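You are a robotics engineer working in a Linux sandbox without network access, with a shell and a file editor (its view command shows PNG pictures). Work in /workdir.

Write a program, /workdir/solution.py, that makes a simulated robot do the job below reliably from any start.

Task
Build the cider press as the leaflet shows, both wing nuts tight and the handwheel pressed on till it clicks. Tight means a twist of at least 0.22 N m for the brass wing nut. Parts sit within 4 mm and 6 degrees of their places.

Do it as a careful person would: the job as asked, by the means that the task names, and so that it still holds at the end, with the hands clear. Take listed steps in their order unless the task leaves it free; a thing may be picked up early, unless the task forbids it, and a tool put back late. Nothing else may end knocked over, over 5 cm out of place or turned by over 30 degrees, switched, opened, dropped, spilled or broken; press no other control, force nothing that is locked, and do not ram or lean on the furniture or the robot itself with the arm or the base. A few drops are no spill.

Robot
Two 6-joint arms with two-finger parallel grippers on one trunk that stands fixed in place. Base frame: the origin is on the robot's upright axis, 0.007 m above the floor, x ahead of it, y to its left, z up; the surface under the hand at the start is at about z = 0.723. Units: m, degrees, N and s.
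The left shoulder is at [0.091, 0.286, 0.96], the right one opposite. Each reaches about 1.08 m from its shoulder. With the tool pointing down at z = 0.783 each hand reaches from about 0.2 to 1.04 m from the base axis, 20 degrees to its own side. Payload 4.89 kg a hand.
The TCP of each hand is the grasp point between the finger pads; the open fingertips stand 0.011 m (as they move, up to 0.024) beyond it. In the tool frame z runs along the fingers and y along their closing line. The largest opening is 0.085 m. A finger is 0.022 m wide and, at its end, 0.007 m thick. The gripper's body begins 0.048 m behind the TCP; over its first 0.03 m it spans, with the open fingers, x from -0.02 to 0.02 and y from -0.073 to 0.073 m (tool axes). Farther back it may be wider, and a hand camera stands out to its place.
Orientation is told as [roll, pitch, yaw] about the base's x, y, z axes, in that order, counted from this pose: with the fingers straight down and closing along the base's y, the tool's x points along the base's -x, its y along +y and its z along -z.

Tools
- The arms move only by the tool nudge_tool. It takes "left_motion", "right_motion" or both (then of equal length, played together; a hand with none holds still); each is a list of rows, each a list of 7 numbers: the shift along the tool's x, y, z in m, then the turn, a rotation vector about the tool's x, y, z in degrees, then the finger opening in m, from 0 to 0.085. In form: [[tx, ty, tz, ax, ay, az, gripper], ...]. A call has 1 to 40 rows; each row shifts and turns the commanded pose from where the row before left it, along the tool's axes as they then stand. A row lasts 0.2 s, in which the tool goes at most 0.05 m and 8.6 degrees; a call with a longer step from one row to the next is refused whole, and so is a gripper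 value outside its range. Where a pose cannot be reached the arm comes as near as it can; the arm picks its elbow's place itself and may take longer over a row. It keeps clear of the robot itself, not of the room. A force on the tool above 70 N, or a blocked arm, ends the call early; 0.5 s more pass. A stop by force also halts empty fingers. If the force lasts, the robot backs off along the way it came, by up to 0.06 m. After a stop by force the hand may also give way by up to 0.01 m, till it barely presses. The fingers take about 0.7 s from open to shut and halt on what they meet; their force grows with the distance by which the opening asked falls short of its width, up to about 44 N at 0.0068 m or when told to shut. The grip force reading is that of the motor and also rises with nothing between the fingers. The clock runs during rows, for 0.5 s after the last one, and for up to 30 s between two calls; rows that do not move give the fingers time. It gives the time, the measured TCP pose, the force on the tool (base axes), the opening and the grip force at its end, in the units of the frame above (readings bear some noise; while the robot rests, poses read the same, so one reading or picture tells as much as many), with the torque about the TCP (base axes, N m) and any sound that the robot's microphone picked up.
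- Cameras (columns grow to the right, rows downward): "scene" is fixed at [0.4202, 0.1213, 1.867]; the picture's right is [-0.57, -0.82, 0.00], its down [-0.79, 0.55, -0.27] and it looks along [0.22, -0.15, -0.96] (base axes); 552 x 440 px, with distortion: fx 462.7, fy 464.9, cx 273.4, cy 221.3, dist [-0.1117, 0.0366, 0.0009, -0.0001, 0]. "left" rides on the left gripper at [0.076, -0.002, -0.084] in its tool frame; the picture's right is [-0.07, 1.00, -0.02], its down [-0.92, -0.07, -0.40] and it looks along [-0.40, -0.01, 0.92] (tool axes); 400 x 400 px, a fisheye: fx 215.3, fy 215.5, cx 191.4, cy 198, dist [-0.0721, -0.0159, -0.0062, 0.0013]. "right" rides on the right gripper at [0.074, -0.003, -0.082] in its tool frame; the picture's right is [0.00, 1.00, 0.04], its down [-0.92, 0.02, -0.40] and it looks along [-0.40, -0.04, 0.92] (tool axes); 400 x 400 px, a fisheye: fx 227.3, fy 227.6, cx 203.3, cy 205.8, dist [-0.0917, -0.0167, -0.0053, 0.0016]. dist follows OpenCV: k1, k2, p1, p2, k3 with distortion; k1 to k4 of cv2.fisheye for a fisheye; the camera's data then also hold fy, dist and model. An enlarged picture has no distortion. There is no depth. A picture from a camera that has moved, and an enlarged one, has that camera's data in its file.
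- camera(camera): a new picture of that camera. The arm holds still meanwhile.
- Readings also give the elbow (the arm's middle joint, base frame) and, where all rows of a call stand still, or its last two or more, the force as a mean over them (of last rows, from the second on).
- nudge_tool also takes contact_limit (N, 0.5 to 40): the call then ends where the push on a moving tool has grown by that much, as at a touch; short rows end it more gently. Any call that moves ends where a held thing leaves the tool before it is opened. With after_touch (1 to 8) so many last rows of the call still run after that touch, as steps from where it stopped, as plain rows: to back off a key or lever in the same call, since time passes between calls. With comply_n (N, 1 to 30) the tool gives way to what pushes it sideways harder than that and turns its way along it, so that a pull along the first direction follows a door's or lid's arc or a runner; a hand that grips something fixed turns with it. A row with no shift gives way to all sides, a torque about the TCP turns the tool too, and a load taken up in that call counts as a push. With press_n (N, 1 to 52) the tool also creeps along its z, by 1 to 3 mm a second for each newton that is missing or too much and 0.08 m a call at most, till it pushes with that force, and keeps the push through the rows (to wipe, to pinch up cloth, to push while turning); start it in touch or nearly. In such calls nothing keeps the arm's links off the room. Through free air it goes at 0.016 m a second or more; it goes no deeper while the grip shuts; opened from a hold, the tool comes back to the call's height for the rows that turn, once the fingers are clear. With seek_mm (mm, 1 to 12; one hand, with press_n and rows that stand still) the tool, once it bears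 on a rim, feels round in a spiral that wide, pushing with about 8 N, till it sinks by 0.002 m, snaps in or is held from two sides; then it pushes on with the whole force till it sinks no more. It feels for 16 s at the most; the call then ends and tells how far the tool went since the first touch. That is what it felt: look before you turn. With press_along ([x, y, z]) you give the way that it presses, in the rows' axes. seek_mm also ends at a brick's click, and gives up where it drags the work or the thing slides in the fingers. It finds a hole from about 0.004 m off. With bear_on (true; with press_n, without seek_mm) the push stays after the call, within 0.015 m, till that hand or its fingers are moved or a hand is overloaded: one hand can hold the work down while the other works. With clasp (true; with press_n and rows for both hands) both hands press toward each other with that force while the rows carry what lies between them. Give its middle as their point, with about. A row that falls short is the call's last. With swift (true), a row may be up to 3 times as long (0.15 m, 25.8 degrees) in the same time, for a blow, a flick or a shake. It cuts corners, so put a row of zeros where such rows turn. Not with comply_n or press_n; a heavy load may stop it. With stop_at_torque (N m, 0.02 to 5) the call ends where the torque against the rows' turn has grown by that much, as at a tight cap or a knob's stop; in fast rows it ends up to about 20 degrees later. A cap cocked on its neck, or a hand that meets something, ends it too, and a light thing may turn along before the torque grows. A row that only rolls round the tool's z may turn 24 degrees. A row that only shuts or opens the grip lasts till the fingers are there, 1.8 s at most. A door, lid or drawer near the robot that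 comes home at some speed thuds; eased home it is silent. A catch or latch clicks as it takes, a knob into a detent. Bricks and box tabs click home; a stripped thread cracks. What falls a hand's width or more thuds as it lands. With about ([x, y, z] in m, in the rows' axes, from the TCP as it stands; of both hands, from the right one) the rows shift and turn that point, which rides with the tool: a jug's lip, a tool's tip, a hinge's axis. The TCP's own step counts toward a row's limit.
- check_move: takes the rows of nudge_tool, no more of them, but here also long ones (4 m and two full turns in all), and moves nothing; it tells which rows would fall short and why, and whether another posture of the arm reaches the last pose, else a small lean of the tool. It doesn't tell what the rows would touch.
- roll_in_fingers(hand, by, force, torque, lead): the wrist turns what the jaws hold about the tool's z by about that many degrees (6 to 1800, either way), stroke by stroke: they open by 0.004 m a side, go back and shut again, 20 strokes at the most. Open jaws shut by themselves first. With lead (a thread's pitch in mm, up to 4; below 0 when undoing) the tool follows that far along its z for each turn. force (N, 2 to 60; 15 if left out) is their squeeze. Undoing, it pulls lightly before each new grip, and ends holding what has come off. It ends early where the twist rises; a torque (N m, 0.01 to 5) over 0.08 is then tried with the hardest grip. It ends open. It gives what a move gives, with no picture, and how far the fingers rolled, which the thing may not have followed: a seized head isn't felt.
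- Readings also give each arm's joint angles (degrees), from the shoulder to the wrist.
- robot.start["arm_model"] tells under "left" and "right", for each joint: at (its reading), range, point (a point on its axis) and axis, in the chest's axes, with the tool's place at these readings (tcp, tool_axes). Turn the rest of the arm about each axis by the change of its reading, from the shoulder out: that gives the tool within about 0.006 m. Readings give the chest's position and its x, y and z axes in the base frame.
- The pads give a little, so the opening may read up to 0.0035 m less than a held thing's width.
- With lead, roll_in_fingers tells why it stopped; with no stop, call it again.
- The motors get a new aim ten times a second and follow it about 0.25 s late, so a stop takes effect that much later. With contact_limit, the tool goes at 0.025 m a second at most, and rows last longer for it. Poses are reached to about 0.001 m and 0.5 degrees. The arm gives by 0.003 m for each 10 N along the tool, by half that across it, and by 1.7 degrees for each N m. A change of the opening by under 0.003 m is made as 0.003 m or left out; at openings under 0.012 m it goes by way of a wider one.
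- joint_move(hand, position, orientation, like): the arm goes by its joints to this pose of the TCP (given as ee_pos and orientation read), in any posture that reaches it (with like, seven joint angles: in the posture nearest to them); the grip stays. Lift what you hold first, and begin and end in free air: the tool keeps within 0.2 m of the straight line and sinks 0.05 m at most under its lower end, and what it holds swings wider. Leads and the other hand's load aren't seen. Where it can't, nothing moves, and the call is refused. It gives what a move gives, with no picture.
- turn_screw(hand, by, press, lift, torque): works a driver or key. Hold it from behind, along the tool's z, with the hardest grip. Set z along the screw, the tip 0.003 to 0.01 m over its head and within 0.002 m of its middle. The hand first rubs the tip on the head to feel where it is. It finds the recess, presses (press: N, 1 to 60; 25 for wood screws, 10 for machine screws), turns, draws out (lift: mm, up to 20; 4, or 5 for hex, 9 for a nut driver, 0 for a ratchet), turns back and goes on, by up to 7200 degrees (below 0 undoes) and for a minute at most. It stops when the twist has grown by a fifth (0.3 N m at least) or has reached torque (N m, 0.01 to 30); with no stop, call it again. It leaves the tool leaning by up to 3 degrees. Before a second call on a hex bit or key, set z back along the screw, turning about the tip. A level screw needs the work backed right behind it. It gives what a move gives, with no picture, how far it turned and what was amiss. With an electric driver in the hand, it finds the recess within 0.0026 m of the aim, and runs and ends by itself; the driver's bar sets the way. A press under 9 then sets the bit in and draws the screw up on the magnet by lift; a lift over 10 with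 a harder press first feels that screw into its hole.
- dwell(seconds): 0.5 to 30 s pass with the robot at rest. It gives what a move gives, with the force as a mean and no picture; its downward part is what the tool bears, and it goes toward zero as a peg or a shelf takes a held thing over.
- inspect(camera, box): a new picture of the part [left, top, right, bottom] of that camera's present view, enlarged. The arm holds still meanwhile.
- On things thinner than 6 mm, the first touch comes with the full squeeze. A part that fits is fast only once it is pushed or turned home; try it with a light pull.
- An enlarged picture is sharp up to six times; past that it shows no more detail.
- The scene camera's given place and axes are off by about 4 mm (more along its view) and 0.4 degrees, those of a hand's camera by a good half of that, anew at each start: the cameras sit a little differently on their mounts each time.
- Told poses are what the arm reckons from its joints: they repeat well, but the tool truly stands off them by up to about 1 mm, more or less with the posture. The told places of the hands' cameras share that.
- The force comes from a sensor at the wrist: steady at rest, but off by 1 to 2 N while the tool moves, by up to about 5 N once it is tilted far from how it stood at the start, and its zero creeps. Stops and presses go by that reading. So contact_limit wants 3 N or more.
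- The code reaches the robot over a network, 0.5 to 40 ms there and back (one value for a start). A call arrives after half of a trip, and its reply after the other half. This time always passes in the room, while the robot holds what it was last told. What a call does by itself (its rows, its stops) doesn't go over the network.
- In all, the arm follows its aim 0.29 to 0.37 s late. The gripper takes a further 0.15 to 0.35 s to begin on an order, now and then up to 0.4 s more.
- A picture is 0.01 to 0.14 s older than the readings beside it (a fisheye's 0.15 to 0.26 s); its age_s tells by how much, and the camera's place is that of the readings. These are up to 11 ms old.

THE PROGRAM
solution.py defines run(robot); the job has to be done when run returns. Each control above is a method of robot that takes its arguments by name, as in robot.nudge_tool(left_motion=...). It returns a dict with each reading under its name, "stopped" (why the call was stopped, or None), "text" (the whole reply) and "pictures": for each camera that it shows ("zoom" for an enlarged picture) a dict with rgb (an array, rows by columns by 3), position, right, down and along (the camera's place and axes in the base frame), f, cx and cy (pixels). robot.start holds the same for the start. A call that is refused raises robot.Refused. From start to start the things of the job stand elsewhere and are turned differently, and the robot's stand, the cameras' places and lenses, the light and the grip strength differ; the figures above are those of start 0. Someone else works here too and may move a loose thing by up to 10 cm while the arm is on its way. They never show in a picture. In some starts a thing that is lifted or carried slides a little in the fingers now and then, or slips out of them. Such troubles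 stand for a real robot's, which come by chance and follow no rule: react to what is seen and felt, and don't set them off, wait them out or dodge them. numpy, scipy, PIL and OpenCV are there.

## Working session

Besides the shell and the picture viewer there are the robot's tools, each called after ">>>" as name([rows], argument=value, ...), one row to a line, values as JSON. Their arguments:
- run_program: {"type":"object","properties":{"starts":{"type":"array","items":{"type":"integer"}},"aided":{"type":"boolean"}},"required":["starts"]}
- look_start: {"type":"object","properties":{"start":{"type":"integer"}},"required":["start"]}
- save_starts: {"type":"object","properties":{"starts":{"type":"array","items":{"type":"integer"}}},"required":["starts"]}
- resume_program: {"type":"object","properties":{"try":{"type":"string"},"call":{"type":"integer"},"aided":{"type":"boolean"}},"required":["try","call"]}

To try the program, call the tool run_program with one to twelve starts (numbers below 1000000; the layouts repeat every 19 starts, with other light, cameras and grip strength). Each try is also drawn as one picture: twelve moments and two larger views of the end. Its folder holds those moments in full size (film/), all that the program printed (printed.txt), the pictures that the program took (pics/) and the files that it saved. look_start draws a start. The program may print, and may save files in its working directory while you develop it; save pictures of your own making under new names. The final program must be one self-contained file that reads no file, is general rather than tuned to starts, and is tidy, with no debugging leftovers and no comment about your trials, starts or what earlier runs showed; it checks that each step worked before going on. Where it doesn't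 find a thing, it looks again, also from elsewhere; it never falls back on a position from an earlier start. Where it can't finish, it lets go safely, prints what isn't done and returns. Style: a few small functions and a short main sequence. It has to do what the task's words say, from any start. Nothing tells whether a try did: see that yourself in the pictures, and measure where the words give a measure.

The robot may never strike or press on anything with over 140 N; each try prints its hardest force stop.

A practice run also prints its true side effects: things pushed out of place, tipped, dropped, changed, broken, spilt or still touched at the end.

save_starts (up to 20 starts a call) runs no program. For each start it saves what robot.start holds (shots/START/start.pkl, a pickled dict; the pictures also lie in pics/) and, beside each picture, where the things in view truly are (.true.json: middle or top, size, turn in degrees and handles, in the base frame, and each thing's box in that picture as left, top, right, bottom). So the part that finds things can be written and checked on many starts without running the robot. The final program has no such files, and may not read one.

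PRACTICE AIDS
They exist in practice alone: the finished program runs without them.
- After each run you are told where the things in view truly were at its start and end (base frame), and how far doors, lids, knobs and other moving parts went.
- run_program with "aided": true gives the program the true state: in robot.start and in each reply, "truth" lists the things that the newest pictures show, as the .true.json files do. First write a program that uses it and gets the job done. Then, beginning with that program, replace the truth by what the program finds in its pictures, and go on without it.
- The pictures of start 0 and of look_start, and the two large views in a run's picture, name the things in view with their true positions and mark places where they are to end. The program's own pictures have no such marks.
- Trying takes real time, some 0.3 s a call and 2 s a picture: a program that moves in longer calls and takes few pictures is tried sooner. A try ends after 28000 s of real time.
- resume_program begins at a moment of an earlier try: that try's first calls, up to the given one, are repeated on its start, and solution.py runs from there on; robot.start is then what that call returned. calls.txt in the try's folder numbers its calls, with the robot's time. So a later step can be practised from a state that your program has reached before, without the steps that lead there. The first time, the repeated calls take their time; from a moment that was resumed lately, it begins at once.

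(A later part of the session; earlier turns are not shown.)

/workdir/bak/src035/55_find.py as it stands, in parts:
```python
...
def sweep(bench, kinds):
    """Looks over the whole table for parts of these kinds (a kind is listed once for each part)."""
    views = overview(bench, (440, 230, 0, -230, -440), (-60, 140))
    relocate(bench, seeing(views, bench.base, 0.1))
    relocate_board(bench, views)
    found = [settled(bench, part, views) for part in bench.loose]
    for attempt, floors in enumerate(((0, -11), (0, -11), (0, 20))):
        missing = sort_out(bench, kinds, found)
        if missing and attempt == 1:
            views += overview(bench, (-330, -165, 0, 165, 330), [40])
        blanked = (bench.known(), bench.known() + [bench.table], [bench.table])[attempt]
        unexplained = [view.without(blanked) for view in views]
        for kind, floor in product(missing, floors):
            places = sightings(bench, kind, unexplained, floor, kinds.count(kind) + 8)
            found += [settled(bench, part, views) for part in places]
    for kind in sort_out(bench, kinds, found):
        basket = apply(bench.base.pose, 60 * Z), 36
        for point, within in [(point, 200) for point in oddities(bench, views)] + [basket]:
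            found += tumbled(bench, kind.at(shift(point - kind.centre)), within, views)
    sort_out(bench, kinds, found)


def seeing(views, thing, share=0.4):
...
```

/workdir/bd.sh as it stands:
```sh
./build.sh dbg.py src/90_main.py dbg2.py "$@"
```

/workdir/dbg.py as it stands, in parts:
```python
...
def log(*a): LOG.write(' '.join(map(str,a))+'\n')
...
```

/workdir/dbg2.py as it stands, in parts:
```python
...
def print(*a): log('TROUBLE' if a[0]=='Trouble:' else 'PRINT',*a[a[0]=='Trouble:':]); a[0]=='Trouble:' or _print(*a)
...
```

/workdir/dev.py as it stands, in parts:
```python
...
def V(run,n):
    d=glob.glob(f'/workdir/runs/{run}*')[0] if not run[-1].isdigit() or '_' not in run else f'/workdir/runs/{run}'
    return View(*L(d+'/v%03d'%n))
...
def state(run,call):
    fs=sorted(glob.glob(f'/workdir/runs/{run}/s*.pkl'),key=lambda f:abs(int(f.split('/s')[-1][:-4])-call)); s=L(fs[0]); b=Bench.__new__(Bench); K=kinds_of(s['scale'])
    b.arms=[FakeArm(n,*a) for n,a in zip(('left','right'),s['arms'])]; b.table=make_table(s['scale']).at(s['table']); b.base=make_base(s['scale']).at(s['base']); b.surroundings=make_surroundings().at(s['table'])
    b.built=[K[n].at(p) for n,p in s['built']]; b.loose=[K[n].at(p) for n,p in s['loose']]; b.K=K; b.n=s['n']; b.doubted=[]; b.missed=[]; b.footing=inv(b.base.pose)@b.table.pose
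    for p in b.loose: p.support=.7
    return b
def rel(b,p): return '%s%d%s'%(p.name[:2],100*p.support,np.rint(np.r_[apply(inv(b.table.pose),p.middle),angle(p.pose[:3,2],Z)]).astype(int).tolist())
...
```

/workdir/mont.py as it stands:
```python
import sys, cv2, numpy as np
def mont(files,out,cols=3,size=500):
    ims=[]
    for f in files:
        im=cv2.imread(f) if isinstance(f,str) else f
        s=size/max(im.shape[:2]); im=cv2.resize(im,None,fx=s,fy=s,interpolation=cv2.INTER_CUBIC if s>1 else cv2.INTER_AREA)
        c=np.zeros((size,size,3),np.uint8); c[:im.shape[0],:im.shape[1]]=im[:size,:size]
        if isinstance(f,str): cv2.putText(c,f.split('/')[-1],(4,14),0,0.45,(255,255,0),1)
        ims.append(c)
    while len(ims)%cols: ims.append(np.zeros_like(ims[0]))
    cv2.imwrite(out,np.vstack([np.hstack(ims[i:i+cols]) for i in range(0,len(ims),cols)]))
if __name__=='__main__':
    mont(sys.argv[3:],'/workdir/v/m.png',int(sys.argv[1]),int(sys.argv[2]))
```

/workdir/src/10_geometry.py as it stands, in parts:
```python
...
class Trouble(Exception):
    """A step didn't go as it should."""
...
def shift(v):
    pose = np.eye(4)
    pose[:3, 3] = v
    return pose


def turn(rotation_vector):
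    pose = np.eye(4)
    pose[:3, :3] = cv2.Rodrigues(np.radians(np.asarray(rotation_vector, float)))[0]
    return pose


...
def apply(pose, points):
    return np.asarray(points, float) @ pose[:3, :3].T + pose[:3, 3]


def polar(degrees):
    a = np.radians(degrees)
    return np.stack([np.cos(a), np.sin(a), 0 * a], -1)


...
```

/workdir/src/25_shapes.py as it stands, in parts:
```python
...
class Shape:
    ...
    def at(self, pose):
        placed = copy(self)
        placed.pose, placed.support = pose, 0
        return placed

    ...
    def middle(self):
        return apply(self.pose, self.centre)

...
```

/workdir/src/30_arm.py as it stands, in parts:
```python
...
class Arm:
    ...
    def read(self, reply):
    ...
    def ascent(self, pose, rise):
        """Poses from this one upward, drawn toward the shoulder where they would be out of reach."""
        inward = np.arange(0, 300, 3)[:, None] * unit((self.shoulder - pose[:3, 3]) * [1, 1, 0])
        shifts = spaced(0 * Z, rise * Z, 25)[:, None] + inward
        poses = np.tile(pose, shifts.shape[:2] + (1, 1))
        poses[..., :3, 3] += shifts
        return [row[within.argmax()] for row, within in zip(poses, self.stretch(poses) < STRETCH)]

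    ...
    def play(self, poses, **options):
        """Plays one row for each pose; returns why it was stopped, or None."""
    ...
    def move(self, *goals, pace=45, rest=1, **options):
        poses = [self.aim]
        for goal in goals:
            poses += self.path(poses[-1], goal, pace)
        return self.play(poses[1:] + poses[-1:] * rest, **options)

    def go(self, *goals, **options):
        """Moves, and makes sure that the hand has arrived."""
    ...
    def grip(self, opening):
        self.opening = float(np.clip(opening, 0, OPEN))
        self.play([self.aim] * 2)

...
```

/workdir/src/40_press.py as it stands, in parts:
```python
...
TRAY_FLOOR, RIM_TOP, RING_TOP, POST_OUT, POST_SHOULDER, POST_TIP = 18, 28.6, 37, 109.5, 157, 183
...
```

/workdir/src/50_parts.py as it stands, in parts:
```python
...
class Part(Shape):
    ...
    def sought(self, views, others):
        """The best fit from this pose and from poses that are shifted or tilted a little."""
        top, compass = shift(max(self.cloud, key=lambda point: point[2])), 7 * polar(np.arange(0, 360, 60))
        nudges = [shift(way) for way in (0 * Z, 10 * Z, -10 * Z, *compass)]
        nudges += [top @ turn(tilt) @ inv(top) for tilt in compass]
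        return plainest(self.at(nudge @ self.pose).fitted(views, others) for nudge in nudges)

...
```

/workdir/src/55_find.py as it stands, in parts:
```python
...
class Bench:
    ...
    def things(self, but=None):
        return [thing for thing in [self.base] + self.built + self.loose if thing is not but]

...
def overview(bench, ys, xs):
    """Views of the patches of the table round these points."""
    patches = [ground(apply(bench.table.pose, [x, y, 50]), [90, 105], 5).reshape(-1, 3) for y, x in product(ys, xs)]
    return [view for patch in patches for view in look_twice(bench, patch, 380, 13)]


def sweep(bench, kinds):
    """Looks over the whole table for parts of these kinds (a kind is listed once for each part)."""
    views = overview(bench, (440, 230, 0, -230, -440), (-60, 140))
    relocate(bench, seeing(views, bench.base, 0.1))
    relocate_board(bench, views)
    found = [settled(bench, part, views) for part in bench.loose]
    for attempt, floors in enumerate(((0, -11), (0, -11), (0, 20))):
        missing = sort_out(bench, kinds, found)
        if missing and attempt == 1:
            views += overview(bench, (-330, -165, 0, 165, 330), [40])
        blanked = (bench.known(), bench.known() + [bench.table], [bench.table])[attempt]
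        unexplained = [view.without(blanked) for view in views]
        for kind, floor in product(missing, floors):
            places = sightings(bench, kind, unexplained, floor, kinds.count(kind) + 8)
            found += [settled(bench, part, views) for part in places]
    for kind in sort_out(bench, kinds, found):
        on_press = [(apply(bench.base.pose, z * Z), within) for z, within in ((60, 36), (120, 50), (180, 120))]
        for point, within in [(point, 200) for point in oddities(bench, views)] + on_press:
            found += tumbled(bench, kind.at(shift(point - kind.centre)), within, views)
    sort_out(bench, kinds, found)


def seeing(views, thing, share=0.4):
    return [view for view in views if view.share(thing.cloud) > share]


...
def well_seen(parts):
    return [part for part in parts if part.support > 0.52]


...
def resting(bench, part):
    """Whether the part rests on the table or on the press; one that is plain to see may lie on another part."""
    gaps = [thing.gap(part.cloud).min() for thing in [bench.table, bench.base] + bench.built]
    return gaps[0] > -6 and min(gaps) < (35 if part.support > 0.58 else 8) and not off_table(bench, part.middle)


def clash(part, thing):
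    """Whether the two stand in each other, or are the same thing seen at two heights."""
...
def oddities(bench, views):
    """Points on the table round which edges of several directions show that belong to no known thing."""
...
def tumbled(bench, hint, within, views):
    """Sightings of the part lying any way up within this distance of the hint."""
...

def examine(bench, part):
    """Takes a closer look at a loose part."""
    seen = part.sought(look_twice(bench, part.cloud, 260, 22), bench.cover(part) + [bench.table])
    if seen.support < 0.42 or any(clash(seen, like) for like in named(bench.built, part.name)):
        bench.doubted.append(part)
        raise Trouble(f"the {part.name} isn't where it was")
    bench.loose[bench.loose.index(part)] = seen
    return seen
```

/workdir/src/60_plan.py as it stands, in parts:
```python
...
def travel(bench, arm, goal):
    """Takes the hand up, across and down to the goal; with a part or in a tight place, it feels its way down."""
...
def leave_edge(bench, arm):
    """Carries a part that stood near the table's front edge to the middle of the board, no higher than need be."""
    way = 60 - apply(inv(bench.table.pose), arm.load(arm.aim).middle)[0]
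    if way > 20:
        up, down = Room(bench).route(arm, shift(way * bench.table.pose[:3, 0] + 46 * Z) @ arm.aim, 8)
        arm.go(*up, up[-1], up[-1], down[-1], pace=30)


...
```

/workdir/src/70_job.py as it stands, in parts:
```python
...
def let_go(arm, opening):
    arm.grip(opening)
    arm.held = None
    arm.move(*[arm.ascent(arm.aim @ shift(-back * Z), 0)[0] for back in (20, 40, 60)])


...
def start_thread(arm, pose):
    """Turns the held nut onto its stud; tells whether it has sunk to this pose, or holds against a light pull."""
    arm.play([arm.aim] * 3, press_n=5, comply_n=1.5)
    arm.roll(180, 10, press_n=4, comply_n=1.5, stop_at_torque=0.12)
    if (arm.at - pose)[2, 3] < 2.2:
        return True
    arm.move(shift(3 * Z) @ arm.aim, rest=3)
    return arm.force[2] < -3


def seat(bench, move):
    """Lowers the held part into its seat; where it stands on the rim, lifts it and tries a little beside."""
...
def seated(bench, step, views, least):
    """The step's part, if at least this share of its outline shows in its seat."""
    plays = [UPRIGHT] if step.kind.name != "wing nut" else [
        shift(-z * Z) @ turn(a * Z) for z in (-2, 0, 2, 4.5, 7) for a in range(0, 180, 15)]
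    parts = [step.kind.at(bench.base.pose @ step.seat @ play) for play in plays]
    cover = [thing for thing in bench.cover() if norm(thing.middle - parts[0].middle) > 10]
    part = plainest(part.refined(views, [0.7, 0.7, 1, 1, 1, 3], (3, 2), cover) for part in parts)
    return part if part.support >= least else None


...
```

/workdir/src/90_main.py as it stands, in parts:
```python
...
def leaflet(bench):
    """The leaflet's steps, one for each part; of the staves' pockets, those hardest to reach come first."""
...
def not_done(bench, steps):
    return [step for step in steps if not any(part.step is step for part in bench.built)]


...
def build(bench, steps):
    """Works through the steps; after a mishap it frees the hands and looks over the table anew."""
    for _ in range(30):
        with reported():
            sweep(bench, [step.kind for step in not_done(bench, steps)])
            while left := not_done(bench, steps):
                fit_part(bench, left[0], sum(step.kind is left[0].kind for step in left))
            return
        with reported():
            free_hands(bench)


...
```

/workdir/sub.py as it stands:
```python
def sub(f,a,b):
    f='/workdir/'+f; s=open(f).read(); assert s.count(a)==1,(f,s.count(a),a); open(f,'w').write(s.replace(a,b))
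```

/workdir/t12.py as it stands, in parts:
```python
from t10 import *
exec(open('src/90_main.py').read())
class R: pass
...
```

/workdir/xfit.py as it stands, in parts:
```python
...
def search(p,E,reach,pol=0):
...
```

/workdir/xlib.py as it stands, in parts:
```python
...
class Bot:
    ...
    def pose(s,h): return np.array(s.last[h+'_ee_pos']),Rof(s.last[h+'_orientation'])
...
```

```bash
cd /workdir && cat > t50.py <<'E'
from dev import *
from multiprocessing import Pool
def f(a):
    run,call,first,name=a
    b=state(run,call); views=[V(run,n) for n in range(first,first+20)]; k=b.K[name]; out=[]
    b.loose=[p for p in b.loose if p.name!=name]
    for z,w in ((120,50),(180,120)):
        F=sorted(tumbled(b,k.at(shift(apply(b.base.pose,z*Z)-k.centre)),w,views),key=lambda p:-p.support)
        F=[p for p in F if resting(b,p) and not any(clash(p,t) for t in b.things())]
        out.append([rel(b,p) for p in F[:2]])
    return run,len(b.built),out
J=[('035_start135',368,147,'oak stave'),('035_start136',272,102,'oak stave'),('036_start146',664,252,'steel top hoop'),('036_start150',526,187,'steel top hoop'),('035_start137',440,153,'screw beam'),('035_start139',519,180,'wing nut'),('035_start140',635,189,'wing nut'),('036_start148',559,198,'wing nut'),('036_start148',956,309,'handwheel'),('036_start145',1056,343,'handwheel'),('035_start136',272,102,'wing nut')]
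with Pool(2) as P:
    for r in P.imap(f,J): print(*r)
E
OMP_NUM_THREADS=1 python3 t50.py
```

```text
035_start135 13 [['oa48[-35, 35, 96, 36]', 'oa46[-42, 11, 144, 21]'], ['oa51[-25, 62, 158, 19]', 'oa48[-27, 66, 159, 23]']]
035_start136 8 [['oa42[13, 11, 100, 23]', 'oa35[-11, 35, 136, 5]'], ['oa35[-26, 67, 159, 22]', 'oa25[-29, 66, 171, 22]']]
036_start146 14 [['st34[-21, -10, 73, 9]', 'st32[-19, 26, 95, 144]'], ['st61[97, -11, 182, 67]', 'st60[99, -21, 175, 71]']]
036_start150 14 [['st32[-22, -9, 96, 176]', 'st32[-20, -6, 74, 165]'], ['st24[-31, -21, 145, 148]', 'st23[-41, -25, 125, 27]']]
035_start137 15 [['sc34[20, -5, 163, 154]', 'sc30[21, -6, 157, 159]'], ['sc35[-38, -22, 168, 81]', 'sc28[-32, -24, 182, 58]']]
035_start139 16 [['wi63[-18, 34, 104, 96]', 'wi19[-8, -36, 101, 103]'], ['wi18[-28, -3, 184, 86]', 'wi11[16, 23, 180, 109]']]
035_start140 17 [['wi-3[-14, 1, 146, 88]', 'wi-11[-19, 5, 152, 68]'], ['wi22[-24, 16, 187, 119]', 'wi19[-21, 19, 173, 107]']]
036_start148 16 [['wi0[12, -32, 113, 57]', 'wi-9[14, 11, 151, 65]'], ['wi2[-11, -3, 198, 87]', 'wi-4[-1, 16, 197, 72]']]
036_start148 18 [['ha55[-6, -18, 119, 146]', 'ha53[-25, 17, 102, 38]'], ['ha30[-25, -21, 155, 38]', 'ha30[-29, 18, 184, 141]']]
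036_start145 18 [['ha49[-3, 13, 95, 86]', 'ha48[-21, 19, 102, 22]'], ['ha35[-49, -37, 145, 88]', 'ha35[-7, -27, 212, 70]']]
035_start136 8 [['wi28[-4, 24, 123, 125]'], []]
```

```bash
cd /workdir && python3 - <<'E'
from sub import sub
sub('src/55_find.py','''        on_press = [(apply(bench.base.pose, z * Z), within) for z, within in ((60, 36), (120, 50), (180, 120))]
        for point, within in [(point, 200) for point in oddities(bench, views)] + on_press:
            found += tumbled(bench, kind.at(shift(point - kind.centre)), within, views)
''','''        basket = apply(bench.base.pose, 60 * Z), 36
        for point, within in [(point, 200) for point in oddities(bench, views)] + [basket]:
            found += tumbled(bench, kind.at(shift(point - kind.centre)), within, views)
        if kind is steps[0].kind and kind.name != "wing nut":
            found += askew(bench, kind.at(bench.base.pose @ steps[0].seat), views)
''')
sub('src/55_find.py','''def sweep(bench, kinds):
    """Looks over the whole table for parts of these kinds (a kind is listed once for each part)."""
    views = overview(bench, (440, 230, 0, -230, -440), (-60, 140))
''','''def sweep(bench, steps):
    """Looks over the whole table for the parts of these steps."""
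    kinds, views = [step.kind for step in steps], overview(bench, (440, 230, 0, -230, -440), (-60, 140))
''')
sub('src/55_find.py','''def examine(bench, part):
''','''def askew(bench, home, views):
    """Sightings of a part that is caught on the rim of its seat."""
    part = home.at(shift(home.entry / 2 * Z) @ home.pose).sought(seeing(views, home), [bench.base] + bench.built)
    return [part for part in well_seen([part]) if part.middle[2] > home.middle[2] + 4]


def examine(bench, part):
''')
sub('src/55_find.py','''    return [part for part in well_seen([part]) if part.middle[2] > home.middle[2] + 4]
''','''    return well_seen([part]) if part.middle[2] > home.middle[2] + 4 else []
''')
sub('src/90_main.py','''sweep(bench, [step.kind for step in not_done(bench, steps)])''','''sweep(bench, not_done(bench, steps))''')
sub('src/70_job.py','''for z in (-2, 0, 2, 4.5, 7) for a''','''for z in (-4.5, -2, 0, 2, 4.5, 7) for a''')
E
cat > t50.py <<'E'
from dev import *
exec(open('src/90_main.py').read())
from multiprocessing import Pool
def f(a):
    run,call,first=a
    b=state(run,call); views=[V(run,n) for n in range(first,first+20)]; s=leaflet(b)[len(b.built)]
    home=s.kind.at(b.base.pose@s.seat); b.loose=[p for p in b.loose if p.name!=home.name]
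    p=home.at(shift(home.entry/2*Z)@home.pose).sought(seeing(views,home),[b.base]+b.built)
    return run,len(b.built),rel(b,p),'up %.1f'%(p.middle-home.middle)[2],len(askew(b,home,views)),resting(b,p),any(clash(p,t) for t in b.things())
J=[('036_start147',469,159),('036_start147',541,193),('035_start135',368,147),('035_start136',272,102),('035_start143',296,106),('036_start148',333,122),('036_start150',377,136),('036_start146',664,252),('036_start150',526,187),('035_start137',440,153),('036_start151',584,212),('036_start148',956,309),('036_start145',1056,343),('036_start149',68,13),('035_start133',68,13)]
with Pool(2) as P:
    for r in P.imap(f,J): print(*r)
E
OMP_NUM_THREADS=1 python3 t50.py; grep -n "sweep" t12.py e1[1-7].py dbg*.py | cut -c1-150
```

```text
036_start147 14 st71[-2, 3, 118, 6] up 5.5 1 True False
036_start147 14 st71[-2, 2, 119, 6] up 5.6 1 True False
035_start135 13 oa31[-32, -43, 72, 8] up 5.8 0 True True
035_start136 8 oa34[-37, 40, 84, 1] up 16.7 0 True False
035_start143 10 oa11[-10, 46, 72, 4] up 4.4 0 True False
036_start148 9 oa12[21, -51, 85, 9] up 15.5 0 True False
036_start150 11 oa18[-14, -59, 74, 9] up 6.9 0 True True
036_start146 14 st31[-1, 0, 109, 19] up -4.6 0 True False
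036_start150 14 st25[-4, 0, 109, 13] up -2.4 0 True False
035_start137 15 sc32[1, 1, 177, 3] up 5.6 0 True True
036_start151 15 sc26[-12, -4, 189, 6] up 18.9 0 True True
036_start148 18 ha46[0, -3, 227, 3] up 4.4 0 True False
036_start145 18 ha35[1, 3, 229, 2] up 4.5 0 True False
036_start149 0 bl35[-7, 5, 39, 7] up 5.3 0 True False
035_start133 0 bl33[4, 3, 38, 8] up 3.3 0 True False
t12.py:10:        it=iter([views]+[[]]*20); dev.look_twice=lambda *a:next(it); t=time.time(); sweep(b,[st.kind for st in steps]); print('sweep %.0f s'
e12.py:2:    kinds=[s.kind for s in steps]; sweep(bench,kinds)
e12.py:11:          free_hands(bench); sweep(bench,kinds)
dbg2.py:17:    if c not in ('take','sweep'): return
dbg2.py:65:wrap(G,'sweep',before=lambda b,k:(_state(b,''),_s0.__setitem__(0,_n[0])),after=lambda r,b,k:log('SWEEP','%d+%d'%(_s0[0]+1,_n[0]-_s0[0]),len
```

```bash
cd /workdir && sed -i 's/sweep(b,\[st.kind for st in steps\])/sweep(b,steps)/' t12.py && python3 - <<'E'
from sub import sub
sub('src/70_job.py','arm.move(shift(3 * Z) @ arm.aim, rest=3)','arm.move(shift(4 * Z) @ arm.aim, rest=3)')
E
cat > e18.py <<'E'
# test: leaves parts askew on their seats once; forces the nuts' pull test
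S=dict(done=set(),nut=0)
_seat=seat
def seat(bench,move):
    n=move.part.name
    if n in S['done'] or n in ('oak stave','wing nut'): return _seat(bench,move)
    S['done'].add(n); arm=move.arm; rng=np.random.default_rng(int(bench.base.pose[0,3]*100)+len(S['done']))
    off={'black foot hoop':6,'drain plate':5,'steel top hoop':4.5,'screw beam':2.5,'handwheel':2.5}[n]
    goal=shift(off*polar(rng.uniform(0,360)))@move.goal
    if n=='screw beam' and rng.random()<.6:
        p=shift(POST_OUT*bench.base.scale*X); goal=move.goal@p@turn(1.0*Z)@inv(p)
    pose=goal@inv(arm.held.pose); leave_edge(bench,arm)
    travel(bench,arm,arm.ascent(shift((move.part.entry+7)*Z)@pose,8)[-1])
    arm.go(shift((move.part.entry+7)*Z)@pose)
    arm.move(pose,pace=2,contact_limit=4); log('DROP askew',n,(arm.at-pose)[2,3].round(1))
    let_go(arm,move.grip.opening); raise Trouble('TEST askew')
_st=start_thread
def start_thread(arm,pose):
    S['nut']+=1
    if S['nut']==1:
        arm.play([arm.aim]*3,press_n=5,comply_n=1.5); arm.move(shift(4*Z)@arm.aim,rest=3)
        log('DROP pull unthreaded',arm.force,(arm.at-pose)[2,3].round(1)); return arm.force[2]<-3
    r=_st(arm,shift(-10*Z)@pose); log('DROP pull threaded',r,arm.force,(arm.at-pose)[2,3].round(1)); return r
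_fp=fit_part
def fit_part(bench,step,count):
    k='f%d'%len(bench.built); S[k]=S.get(k,0)+1
    if S[k]>4: raise RuntimeError('stuck')
    return _fp(bench,step,count)
E
./bd.sh e18.py && python3 -c "import solution"
```

```text
(no output)
```

>>> run_program(starts=[153,154,155,156], aided=true)

```text
start 153: the program ran to its end; ended at 2494 s after 991 calls; force stops 0; side effects: none; picture: runs/037_start153/film.png
truly, at the start (base frame, m): drain plate middle [0.909, 0.45, 0.748], turned 53.0 degrees; black foot hoop middle [0.8, 0.584, 0.752], turned -47.0 degrees; steel top hoop middle [0.882, -0.18, 0.743], turned 95.0 degrees; screw beam middle [0.939, 0.197, 0.78], turned 98.0 degrees; oak stave middle [0.712, 0.373, 0.786], turned 89.0 degrees; oak stave middle [0.73, 0.423, 0.786], turned 97.0 degrees; oak stave middle [0.713, 0.489, 0.786], turned 89.0 degrees; oak stave middle [0.752, 0.376, 0.786], turned 80.0 degrees; oak stave middle [0.77, 0.43, 0.786], turned 89.0 degrees; oak stave middle [0.745, 0.487, 0.786], turned 72.0 degrees; oak stave middle [0.706, -0.022, 0.786], turned -93.0 degrees; oak stave middle [0.706, -0.08, 0.786], turned 89.0 degrees; oak stave middle [0.705, -0.138, 0.786], turned 90.0 degrees; oak stave middle [0.771, 0.006, 0.786], turned 71.0 degrees; oak stave middle [0.742, -0.071, 0.786], turned 102.0 degrees; oak stave middle [0.74, -0.146, 0.786], turned 78.0 degrees
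truly, at the end (base frame, m): drain plate middle [0.777, 0.175, 0.767], turned 34.0 degrees; black foot hoop middle [0.775, 0.174, 0.77], turned -134.0 degrees; steel top hoop middle [0.776, 0.174, 0.85], turned 80.0 degrees; screw beam middle [0.773, 0.173, 0.922], turned 91.0 degrees; oak stave middle [0.738, 0.215, 0.804], turned 45.0 degrees; oak stave middle [0.792, 0.229, 0.804], turned -16.0 degrees; oak stave middle [0.736, 0.135, 0.804], turned -46.0 degrees; oak stave middle [0.831, 0.188, 0.804], turned 104.0 degrees; oak stave middle [0.817, 0.213, 0.804], turned 134.0 degrees; oak stave middle [0.722, 0.161, 0.804], turned -76.0 degrees; oak stave middle [0.816, 0.134, 0.804], turned -136.0 degrees; oak stave middle [0.723, 0.19, 0.804], turned -106.0 degrees; oak stave middle [0.762, 0.121, 0.804], turned 164.0 degrees; oak stave middle [0.83, 0.159, 0.804], turned -106.0 degrees; oak stave middle [0.763, 0.229, 0.804], turned -166.0 degrees; oak stave middle [0.79, 0.12, 0.804], turned 14.0 degrees
CRASH RuntimeError('stuck')

start 154: the program ran to its end; ended at 2638 s after 1075 calls; force stops 0; side effects: none; picture: runs/037_start154/film.png
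truly, at the start (base frame, m): drain plate middle [0.953, 0.299, 0.76], turned -19.0 degrees; black foot hoop middle [0.975, 0.492, 0.761], turned -54.0 degrees; steel top hoop middle [0.947, -0.233, 0.755], turned 35.0 degrees; screw beam middle [0.963, 0.056, 0.791], turned 49.0 degrees; oak stave middle [0.761, 0.263, 0.797], turned -93.0 degrees; oak stave middle [0.743, 0.326, 0.797], turned -107.0 degrees; oak stave middle [0.77, 0.386, 0.797], turned -92.0 degrees; oak stave middle [0.801, 0.255, 0.797], turned 85.0 degrees; oak stave middle [0.799, 0.326, 0.797], turned 84.0 degrees; oak stave middle [0.811, 0.393, 0.797], turned 84.0 degrees; oak stave middle [0.731, -0.134, 0.797], turned 86.0 degrees; oak stave middle [0.728, -0.175, 0.797], turned -97.0 degrees; oak stave middle [0.718, -0.257, 0.797], turned 99.0 degrees; oak stave middle [0.788, -0.123, 0.797], turned 86.0 degrees; oak stave middle [0.757, -0.171, 0.797], turned 96.0 degrees; oak stave middle [0.779, -0.235, 0.797], turned 86.0 degrees
truly, at the end (base frame, m): drain plate middle [0.811, 0.067, 0.778], turned -50.0 degrees; black foot hoop middle [0.812, 0.067, 0.781], turned -60.0 degrees; steel top hoop middle [0.812, 0.066, 0.858], turned 155.0 degrees; screw beam middle [0.814, 0.068, 0.929], turned 87.0 degrees; oak stave middle [0.863, 0.049, 0.814], turned 71.0 degrees; oak stave middle [0.776, 0.108, 0.814], turned -139.0 degrees; oak stave middle [0.801, 0.12, 0.814], turned -169.0 degrees; oak stave middle [0.829, 0.118, 0.814], turned -19.0 degrees; oak stave middle [0.865, 0.076, 0.814], turned 101.0 degrees; oak stave middle [0.761, 0.084, 0.814], turned 71.0 degrees; oak stave middle [0.759, 0.056, 0.814], turned -79.0 degrees; oak stave middle [0.794, 0.016, 0.814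], turned 161.0 degrees; oak stave middle [0.847, 0.025, 0.814], turned 41.0 degrees; oak stave middle [0.771, 0.031, 0.814], turned -49.0 degrees; oak stave middle [0.822, 0.013, 0.814], turned 11.0 degrees; brass wing nut middle [0.733, 0.494, 0.746], turned -71.0 degrees
CRASH RuntimeError('stuck')

start 155: the program ran to its end; ended at 3713 s after 1467 calls; force stops 0; side effects: none; picture: runs/037_start155/film.png
truly, at the start (base frame, m): drain plate middle [0.848, 0.276, 0.746], turned 165.0 degrees; black foot hoop middle [0.907, 0.444, 0.75], turned 121.0 degrees; steel top hoop middle [0.869, -0.239, 0.742], turned -21.0 degrees; screw beam middle [0.904, 0.081, 0.778], turned 99.0 degrees; oak stave middle [0.7, 0.277, 0.783], turned 85.0 degrees; oak stave middle [0.704, 0.324, 0.783], turned 87.0 degrees; oak stave middle [0.726, 0.382, 0.783], turned 87.0 degrees; oak stave middle [0.738, 0.278, 0.783], turned 76.0 degrees; oak stave middle [0.762, 0.328, 0.783], turned 87.0 degrees; oak stave middle [0.749, 0.385, 0.783], turned 94.0 degrees; oak stave middle [0.666, -0.102, 0.783], turned 86.0 degrees; oak stave middle [0.638, -0.161, 0.783], turned 82.0 degrees; oak stave middle [0.636, -0.244, 0.783], turned 81.0 degrees; oak stave middle [0.705, -0.117, 0.783], turned 87.0 degrees; oak stave middle [0.698, -0.158, 0.783], turned 97.0 degrees; oak stave middle [0.694, -0.221, 0.783], turned -91.0 degrees
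truly, at the end (base frame, m): drain plate middle [0.749, 0.077, 0.764], turned 171.0 degrees; black foot hoop middle [0.748, 0.077, 0.768], turned 43.0 degrees; steel top hoop middle [0.749, 0.078, 0.846], turned 20.0 degrees; screw beam middle [0.749, 0.077, 0.904], turned 84.0 degrees; oak stave middle [0.768, 0.128, 0.801], turned -20.0 degrees; oak stave middle [0.739, 0.13, 0.801], turned 10.0 degrees; oak stave middle [0.706, 0.041, 0.801], turned -51.0 degrees; oak stave middle [0.803, 0.085, 0.801], turned 100.0 degrees; oak stave middle [0.791, 0.111, 0.801], turned 129.0 degrees; oak stave middle [0.694, 0.067, 0.801], turned -80.0 degrees; oak stave middle [0.758, 0.022, 0.801], turned -171.0 degrees; oak stave middle [0.697, 0.095, 0.801], turned 70.0 degrees; oak stave middle [0.73, 0.025, 0.801], turned 160.0 degrees; oak stave middle [0.8, 0.057, 0.801], turned -110.0 degrees; oak stave middle [0.784, 0.034, 0.801], turned 40.0 degrees; oak stave middle [0.714, 0.119, 0.801], turned -140.0 degrees
CRASH RuntimeError('stuck')

start 156: the program ran to its end; ended at 2089 s after 881 calls; force stops 0; side effects: none; picture: runs/037_start156/film.png
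truly, at the start (base frame, m): drain plate middle [0.936, 0.233, 0.762], turned 140.0 degrees; black foot hoop middle [0.976, 0.469, 0.762], turned -113.0 degrees; steel top hoop middle [0.869, -0.407, 0.757], turned -43.0 degrees; screw beam middle [0.941, 0.028, 0.794], turned 86.0 degrees; oak stave middle [0.751, 0.244, 0.8], turned 84.0 degrees; oak stave middle [0.74, 0.295, 0.8], turned 86.0 degrees; oak stave middle [0.763, 0.35, 0.8], turned 84.0 degrees; oak stave middle [0.807, 0.201, 0.8], turned -85.0 degrees; oak stave middle [0.813, 0.274, 0.8], turned -94.0 degrees; oak stave middle [0.798, 0.353, 0.8], turned 80.0 degrees; oak stave middle [0.685, -0.165, 0.8], turned 103.0 degrees; oak stave middle [0.704, -0.216, 0.8], turned 84.0 degrees; oak stave middle [0.681, -0.267, 0.8], turned 83.0 degrees; oak stave middle [0.767, -0.164, 0.8], turned 85.0 degrees; oak stave middle [0.761, -0.221, 0.8], turned 84.0 degrees; oak stave middle [0.732, -0.291, 0.8], turned -93.0 degrees
truly, at the end (base frame, m): drain plate middle [0.797, 0.031, 0.78], turned 114.0 degrees; black foot hoop middle [0.797, 0.032, 0.784], turned -23.0 degrees; steel top hoop middle [0.797, 0.027, 0.863], turned 27.0 degrees; screw beam middle [0.941, 0.028, 0.794], turned 86.0 degrees; oak stave middle [0.788, 0.085, 0.818], turned 9.0 degrees; oak stave middle [0.745, 0.051, 0.818], turned 69.0 degrees; oak stave middle [0.763, 0.074, 0.818], turned 39.0 degrees; oak stave middle [0.817, 0.082, 0.818], turned -21.0 degrees; oak stave middle [0.839, 0.066, 0.818], turned -51.0 degrees; oak stave middle [0.852, 0.04, 0.818], turned 99.0 degrees; oak stave middle [0.742, 0.022, 0.818], turned 100.0 degrees; oak stave middle [0.777, -0.02, 0.818], turned -21.0 degrees; oak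 stave middle [0.754, -0.004, 0.818], turned -51.0 degrees; oak stave middle [0.85, 0.011, 0.818], turned -111.0 degrees; oak stave middle [0.833, -0.012, 0.818], turned -141.0 degrees; oak stave middle [0.806, -0.023, 0.818], turned -171.0 degrees
CRASH RuntimeError('stuck')
```

```bash
cd /workdir; for s in 153 154 155 156; do echo "== $s"; grep -v "oak stave call\|fit take\|mv travel\|meas \|base sup\|mv take" runs/037_start$s/log.txt | awk '/DROP/{p=14} p>0{print; p--}' | grep -v "seated.*oak\|^ plan\|exam.*tilt 0$" | cut -c1-130 | tail -n 34; done
```

```text
== 153
  seated 84 black sup 0.65/0.36 [-0.6  0.2 -0.4  0.3  0.3 -0. ]
STEP 1 drain plate call 200 real 688
DROP askew drain plate 20.1
TROUBLE TEST askew
SWEEP 89+30 18 of 18 wi63[-104, 355, 8, 89] wi69[-35, -408, 7, 93]
STEP 1 drain plate call 279 real 869
  mv seat l #296 [777.4 173.9 788.4] dz 9.4 F [-0.5  0.4  0.8] Tz 0.03 w 15.2 touch 
  seated 124 drain sup 0.85/0.36 [ 0.4  0.4  1.5 -0.1  1.   0. ]
  exam 126 sup 0.77 [1.5 0.4 1.6] tilt 2
  mv seat l #319 [816.7 212.6 846. ] dz 7.6 F [-1.3  0.4  0.2] Tz 0.02 w 9.7 touch 
DROP askew steel top hoop 0.5
TROUBLE TEST askew
SWEEP 215+30 5 of 5 wi63[-104, 355, 8, 88] wi69[-36, -408, 8, 93]
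STEP 14 steel top hoop call 676 real 2138
  exam 247 sup 0.71 [ 0. -0. -0.] tilt 7
  mv set_down l #687 [894.7 499.3 763.8] dz 3.7 F [0.5 0.6 0.1] Tz 0.03 w 17.3 touch 
STEP 14 steel top hoop call 689 real 2216
  mv seat l #705 [760.1 118.1 869.6] dz 8.2 F [-0.8  0.1  0.9] Tz 0.01 w 16.8 touch 
  seated 255 steel sup 0.67/0.36 [ 0.2 -0.2  0.2  0.1  0.1 -0. ]
STEP 15 screw beam call 710 real 2271
DROP askew screw beam 27.5
TROUBLE TEST askew
SWEEP 260+30 3 of 4 wi62[-104, 354, 8, 88] wi69[-36, -408, 7, 93]
  seated 290 screw sup 0.28/0.46 [-0.5  0.2  0.4  0.3  0.2  0.4]
STEP 15 screw beam call 793 real 2691
TROUBLE no screw beam is in sight
SWEEP 292+30 3 of 4 wi64[-104, 355, 8, 88] wi71[-35, -408, 7, 93]
  seated 322 screw sup 0.27/0.46 [-0.5 -0.1  0.4  0.   0.4  0.3]
STEP 15 screw beam call 860 real 3031
TROUBLE no screw beam is in sight
SWEEP 324+30 3 of 4 wi61[-104, 354, 8, 89] wi67[-35, -408, 7, 93]
  seated 354 screw sup 0.28/0.46 [-0.6  0.3  0.2  0.2  0.5  0.5]
STEP 15 screw beam call 928 real 3393
TROUBLE no screw beam is in sight
== 154
  seated 94 black sup 0.60/0.36 [ 0.3  0.1 -0.4 -0.   0.4 -0. ]
STEP 1 drain plate call 219 real 643
  mv seat l #232 [808.9  63.4 816.6] dz 17.9 F [0.  0.  0.1] Tz 0.02 w 14.8 touch 
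DROP askew drain plate 17.9
TROUBLE TEST askew
SWEEP 99+30 18 of 18 wi55[-126, -277, -6, 90] wi69[-109, 421, -2, 85] oa60[-63, -206, 48, 2]
STEP 1 drain plate call 298 real 827
  mv seat l #315 [812.   66.4 798.6] dz 9.5 F [-0.2 -0.3  0.6] Tz 0.02 w 14.8 touch 
  seated 134 drain sup 0.88/0.36 [ 0.1 -0.1  1.2  0.1  0.7 -0. ]
  mv seat l #338 [852.2 102.2 854. ] dz 7.5 F [-0.1 -0.1  1.3] Tz 0.01 w 9.2 touch 
DROP askew steel top hoop 1.4
TROUBLE TEST askew
SWEEP 228+30 5 of 5 wi56[-126, -277, -5, 89] wi64[-109, 420, 2, 87]
STEP 14 steel top hoop call 703 real 2092
  exam 260 sup 0.71 [ 0.1 -0.  -0.1] tilt 6
  mv set_down l #714 [936.2 376.4 774. ] dz 1.8 F [-0.2 -0.3  0. ] Tz 0.01 w 16.6 touch 
STEP 14 steel top hoop call 716 real 2182
TROUBLE the left hand was stopped in row 5 (left hand): the held thing left the tool; the commanded pose is now the measured one
SWEEP 266+20 5 of 5 wi52[-126, -278, -5, 86] wi66[-109, 420, -4, 87]
STEP 14 steel top hoop call 773 real 2320
DROP askew screw beam 21.1
TROUBLE TEST askew
SWEEP 298+30 3 of 4 wi55[-126, -278, -5, 90] wi66[-109, 420, -3, 86]
  seated 328 screw sup 0.28/0.46 [ 0.  -0.   0.1 -0.4  0.1 -0.5]
STEP 15 screw beam call 878 real 2846
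TROUBLE no screw beam is in sight
SWEEP 330+30 3 of 4 wi56[-126, -278, -5, 90] wi65[-109, 421, -3, 86]
  seated 360 screw sup 0.27/0.46 [-0.1  0.2  0.4  0.2  0.4 -0.5]
STEP 15 screw beam call 945 real 3199
TROUBLE no screw beam is in sight
SWEEP 362+30 3 of 4 wi42[251, 117, -4, 8] wi68[-109, 420, -2, 86]
  seated 392 screw sup 0.28/0.46 [-0.   0.2  0.2 -0.   0.2 -0.5]
STEP 15 screw beam call 1012 real 3722
TROUBLE no screw beam is in sight
== 155
  mv tighten l #1056 [758.5 185.5 945.1] dz -0.8 F [0.8 0.6 0.9] Tz 0.0 w 3.6  
  mv tighten l #1061 [758.6 185.3 944.4] dz -0.5 F [1.3 0.4 0.5] Tz 0.0 w 3.6  
  mv tighten l #1066 [758.6 185.4 943.9] dz -0.4 F [1.2 0.1 0.8] Tz -0.01 w 3.6  
  mv tighten l #1071 [758.6 185.3 942.7] dz -0.8 F [ 0.9  0.  -0.4] Tz -0.02 w 3.6  
  mv tighten l #1076 [758.5 185.3 942.1] dz -0.4 F [0.8 0.4 0.3] Tz -0.01 w 3.6  
  mv tighten l #1081 [758.3 185.6 941.6] dz -0.3 F [ 1.2 -0.1 -0.1] Tz -0.17 w 4.0  the torque grew by the amount asked; the comma
  mv twist_home l #1089 [758.4 185.6 941.6] dz 0.0 F [ 0.7 -0.1  0.8] Tz 0.42 w 4.0  
STEP 17 wing nut call 1091 real 4026
DROP pull threaded True [ 0.7 -0.3 -7.7] 0.1
  seated 398 wing  sup 0.67/0.36 [  0.    0.2  -0.    0.1  -0.3 168.3]
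  mv tighten r #1136 [739.2 -33.  948.2] dz -0.3 F [ 0.7 -2.7  3.5] Tz 0.02 w 3.6  
  mv tighten r #1141 [738.7 -32.3 947.7] dz -0.5 F [ 0.4 -2.7  4.6] Tz 0.01 w 3.6  
  mv tighten r #1146 [738.6 -32.2 946.7] dz -0.9 F [ 0.7 -1.4  0.7] Tz 0.01 w 3.6  
  mv tighten r #1151 [738.5 -32.1 945.6] dz -0.6 F [ 1.2 -2.2  0.5] Tz 0.02 w 3.6  
  mv tighten r #1156 [738.6 -32.4 944.6] dz -0.8 F [ 0.7 -2.1 -1.9] Tz 0.0 w 3.6  
  mv tighten r #1161 [738.6 -32.1 943.8] dz -0.7 F [-1.6 -1.3  1.3] Tz 0.01 w 3.6  
  mv tighten r #1166 [738.6 -32.6 943.1] dz -0.3 F [ 0.7 -2.5  0.5] Tz 0.02 w 3.6  
  mv tighten r #1171 [738.2 -32.3 942.7] dz -0.4 F [2.7 1.2 0.8] Tz 0.01 w 3.6  
  mv tighten r #1176 [738.2 -31.7 942.1] dz -0.4 F [-0.9  1.5  0.8] Tz 0.01 w 3.6  
  mv tighten r #1181 [738.8 -33.1 941.6] dz -0.3 F [ 2.3 -5.7  1.4] Tz 0.02 w 3.6  
  mv tighten r #1186 [738.3 -33.  941.6] dz 0.1 F [ 1.5 -1.5  1.1] Tz -0.17 w 4.0  the torque grew by the amount asked; the comman
  mv twist_home r #1193 [738.2 -33.  941.6] dz 0.0 F [ 2.2 -1.4  0.8] Tz 0.41 w 4.0  
DROP askew handwheel 8.1
TROUBLE TEST askew
SWEEP 404+30 1 of 1 ha70[22, 16, 97, 64]
STEP 18 handwheel call 1274 real 4842
  exam 434 sup 0.59 [ 0.2 -3.1 -0.2] tilt 72
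 tease [15.  0.  0.]
TROUBLE the left hand was stopped in row 3 (left hand): the force on the tool changed by as much as was asked; the commanded pose 
SWEEP 436+20 1 of 1 ha53[20, 7, 96, 72]
STEP 18 handwheel call 1324 real 5183
  exam 456 sup 0.72 [ 0.   0.9 -0.8] tilt 70
 tease [15.  0.  0.]
TROUBLE the left hand was stopped in row 2 (left hand): the force on the tool changed by as much as was asked; the commanded pose 
== 156
DROP askew black foot hoop 14.4
TROUBLE TEST askew
SWEEP 46+30 19 of 19 wi63[-8, 392, 8, 90] wi68[64, -177, 7, 91]
STEP 0 black foot hoop call 165 real 488
  exam 76 sup 0.82 [ 0.1 -0.1  0.9] tilt 10
  mv set_down l #176 [831.6 382.3 795.3] dz 1.1 F [-1.7 -0.2  2.5] Tz 0.03 w 4.0  
STEP 0 black foot hoop call 178 real 552
  exam 79 sup 0.80 [ 0.7 -0.1 -7.7] tilt 6
  mv seat l #194 [743.9 -11.6 814.2] dz 8.0 F [ 0.2 -0.1  0.8] Tz -0.01 w 4.0 touch 
  seated 84 black sup 0.62/0.36 [ 0.1  0.2  0.2 -0.5  0.1  0. ]
STEP 1 drain plate call 199 real 610
DROP askew drain plate 19.3
TROUBLE TEST askew
SWEEP 89+30 18 of 18 wi68[-8, 392, 7, 91] wi70[64, -177, 7, 91] sc60[144, 13, 44, 1]
STEP 1 drain plate call 278 real 784
  mv seat l #295 [797.2  30.7 801.9] dz 10.1 F [-0.7 -0.1  2.2] Tz 0.02 w 15.2 touch 
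  seated 124 drain sup 0.87/0.36 [-0.2 -0.5  1.2 -0.3  0.8  0. ]
  mv seat l #319 [840.7  67.3 859.8] dz 8.2 F [0.3 0.  0.2] Tz -0.01 w 9.6 touch 
DROP askew steel top hoop 0.7
TROUBLE TEST askew
SWEEP 215+30 4 of 5 wi63[-8, 392, 8, 89] wi71[64, -177, 7, 91]
  seated 247 steel sup 0.26/0.46 [ 0.1 -1.2  0.3 -0.2 -0.3 -0. ]
STEP 14 steel top hoop call 676 real 1930
TROUBLE no steel top hoop is in sight
SWEEP 249+30 4 of 5 wi64[-8, 392, 8, 89] wi70[64, -177, 7, 91]
  seated 281 steel sup 0.28/0.46 [ 0.1 -1.3  0.5 -0.2 -0.3 -0. ]
STEP 14 steel top hoop call 747 real 2240
TROUBLE no steel top hoop is in sight
SWEEP 283+30 4 of 5 wi64[-9, 392, 8, 89] wi71[64, -177, 6, 92]
  seated 315 steel sup 0.26/0.46 [ 0.2 -1.3  0.5 -0.2 -0.4 -0. ]
STEP 14 steel top hoop call 818 real 2495
TROUBLE no steel top hoop is in sight
```

```bash
cd /workdir && grep -h "DROP pull" runs/037_start155/log.txt; python3 - <<'E'
import glob,re,collections
import numpy as np
n=0
for f in sorted(glob.glob('runs/0[23][0-9]_*/log.txt')):
    L=open(f).read().split('\n'); cur=''; t=None
    for i,l in enumerate(L):
        if l.startswith('STEP'): cur=' '.join(l.split()[2:4])
        if l.startswith('  mv take'): t=l; n+=1
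        if l.startswith('  mv') and 'held thing left' in l and t:
            P=lambda l:np.array(re.search(r'\[(.*?)\]',l).group(1).split(),float); c=lambda l:int(re.search(r'#(\d+)',l).group(1))
            try: print(f[5:17].replace('_start','/'),cur[:9],l.split()[1],'calls after take',c(l)-c(t),(P(l)-P(t)).round(),end=' | ')
            except Exception: pass
print(n)
E
cat > t51.py <<'E'
from dev import *
exec(open('src/90_main.py').read())
from multiprocessing import Pool
def f(a):
    run,call,first=a
    b=state(run,call); views=[V(run,n) for n in range(first,first+30)]; s=leaflet(b)[len(b.built)]
    home=s.kind.at(b.base.pose@s.seat); b.loose=[p for p in b.loose if p.name!=home.name]; out=[len(seeing(views,home))]
    for k in (.5,1):
        p=home.at(shift(home.entry*k*Z)@home.pose).sought(seeing(views,home),[b.base]+b.built)
        out+=[rel(b,p),'up %.1f'%(p.middle-home.middle)[2],resting(b,p),[getattr(t,'name','base') for t in b.things() if clash(p,t)]]
    return run,len(b.built),*out
J=[('037_start153',793,260),('037_start153',860,292),('037_start154',878,298),('037_start154',945,330),('037_start156',676,215),('037_start156',747,249)]
with Pool(2) as P:
    for r in P.imap(f,J): print(*r)
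E
OMP_NUM_THREADS=1 python3 t51.py; grep -A4 "askew screw" runs/037_start155/log.txt | cut -c1-120
```

```text
DROP pull unthreaded [0.6 0.  0.9] 2.7
DROP pull threaded False [0.4 0.2 0.6] 6.1
DROP pull threaded True [ 0.3  0.1 -7.7] -0.2
DROP pull threaded True [ 0.7 -0.3 -7.7] 0.1
021/101 oak stave travel calls after take 1 [  1.  -8. 215.] | 021/101 oak stave travel calls after take 1 [ 1. -0. 95.] | 021/103 oak stave travel calls after take 1 [ -1.   0. 155.] | 021/103 oak stave travel calls after take 1 [  33. -126.  213.] | 022/105 oak stave travel calls after take 2 [  75. -161.  212.] | 022/105 oak stave travel calls after take 1 [ -97. -197.  213.] | 027/102 oak stave travel calls after take 4 [ 30.  28. 192.] | 027/102 oak stave travel calls after take 1 [ -0.   0. 125.] | 029/112 oak stave travel calls after take 2 [ 38.  46. 132.] | 029/112 wing nut travel calls after take 1 [21. 29. 44.] | 029/114 oak stave travel calls after take 2 [144.  -4.  24.] | 029/114 oak stave leave_edge calls after take 1 [83. -2. 25.] | 029/116 oak stave travel calls after take 2 [ 76. -42.  93.] | 029/116 oak stave leave_edge calls after take 1 [68. -5. 25.] | 029/116 oak stave travel calls after take 2 [  9. 179. 186.] | 031/119 black foo travel calls after take 1 [ -0.  -0. 179.] | 031/119 oak stave travel calls after take 2 [ 64. -51.  92.] | 031/119 oak stave travel calls after take 2 [ 14. 122. 214.] | 031/119 wing nut travel calls after take 1 [ 74. -17.  33.] | 031/119 wing nut travel calls after take 1 [10. 46. 36.] | 031/119 wing nut travel calls after take 1 [-0.  0. 82.] | 031/119 wing nut travel calls after take 1 [-18. -38. 198.] | 032/122 oak stave leave_edge calls after take 1 [126.   1.  45.] | 032/122 oak stave leave_edge calls after take 1 [126.   1.  45.] | 032/124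 oak stave leave_edge calls after take 1 [ 20. -11.  47.] | 032/124 screw bea travel calls after take 1 [ -3.  -1. 102.] | 033/125 drain pla travel calls after take 1 [  0.   0. 189.] | 033/125 oak stave leave_edge calls after take 1 [ 7.  1. 46.] | 033/126 oak stave travel calls after take 2 [ 49. 226. 134.] | 034/130 oak stave travel calls after take 2 [123.  10. 141.] | 034/130 oak stave travel calls after take 2 [ -2. 617. -42.] | 034/130 wing nut travel calls after take 1 [ -1.  -0. 233.] | 034/132 oak stave travel calls after take 2 [  58. -162.  213.] | 035/136 oak stave leave_edge calls after take 1 [23. -2. 45.] | 035/138 oak stave leave_edge calls after take 1 [128.   6.  44.] | 035/138 oak stave travel calls after take 1 [ -0.  -0. 213.] | 035/138 screw bea travel calls after take 1 [  0.  -0. 132.] | 035/139 black foo travel calls after take 1 [  0.   0. 120.] | 035/139 wing nut travel calls after take 1 [  0.  -0. 162.] | 035/143 oak stave leave_edge calls after take 1 [141. -14.  46.] | 036/145 wing nut travel calls after take 1 [-0.  0. 74.] | 036/148 oak stave travel calls after take 2 [120.  21. 173.] | 036/148 wing nut travel calls after take 1 [113. -83.  43.] | 036/148 wing nut travel calls after take 1 [  0.   0. 106.] | 036/151 oak stave travel calls after take 2 [66. 39. 74.] | 036/151 screw bea travel calls after take 1 [ 0. -0. 90.] | 036/151 wing nut travel calls after take 1 [-37. 165. 198.] | 036/151 wing nut travel calls after take 2 [ 31.  -1. 133.] | 036/152 wing nut leave_edge calls after take 1 [49. -1. 46.] | 036/152 wing nut travel calls after take 2 [101. 211. 243.] | 037/154 steel top travel calls after take 1 [-0.  0. 78.] | 037/155 black foo travel calls after take 1 [  0.  -0. 142.] | 037/155 oak stave leave_edge calls after take 1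 [108.  -9. 106.] | 1479
037_start153 15 4 sc74[-3, -2, 185, 8] up 13.6 True [None] sc75[-3, -2, 185, 8] up 13.7 True [None]
037_start153 15 4 sc74[-2, -2, 185, 8] up 13.6 True [None] sc75[-2, -2, 185, 8] up 13.6 True [None]
037_start154 15 5 sc63[3, 1, 179, 8] up 12.5 True [None] sc64[3, 1, 179, 8] up 13.0 True [None]
037_start154 15 5 sc64[3, 2, 178, 8] up 12.3 True [None] sc65[3, 2, 179, 8] up 12.5 True [None]
037_start156 14 6 st69[2, -3, 114, 0] up 0.1 True [] st69[2, -3, 114, 0] up 0.1 True []
037_start156 14 6 st69[2, -3, 114, 0] up -0.0 True [] st69[2, -3, 114, 0] up -0.0 True []
DROP askew screw beam 26.2
TROUBLE TEST askew
  base sup 0.37 [-0.1  0.   0. ]
SWEEP 335+30 4 of 4 wi58[-112, 381, 8, 93] wi67[-119, -199, 5, 105]
STEP 15 screw beam call 938 real 3243
```

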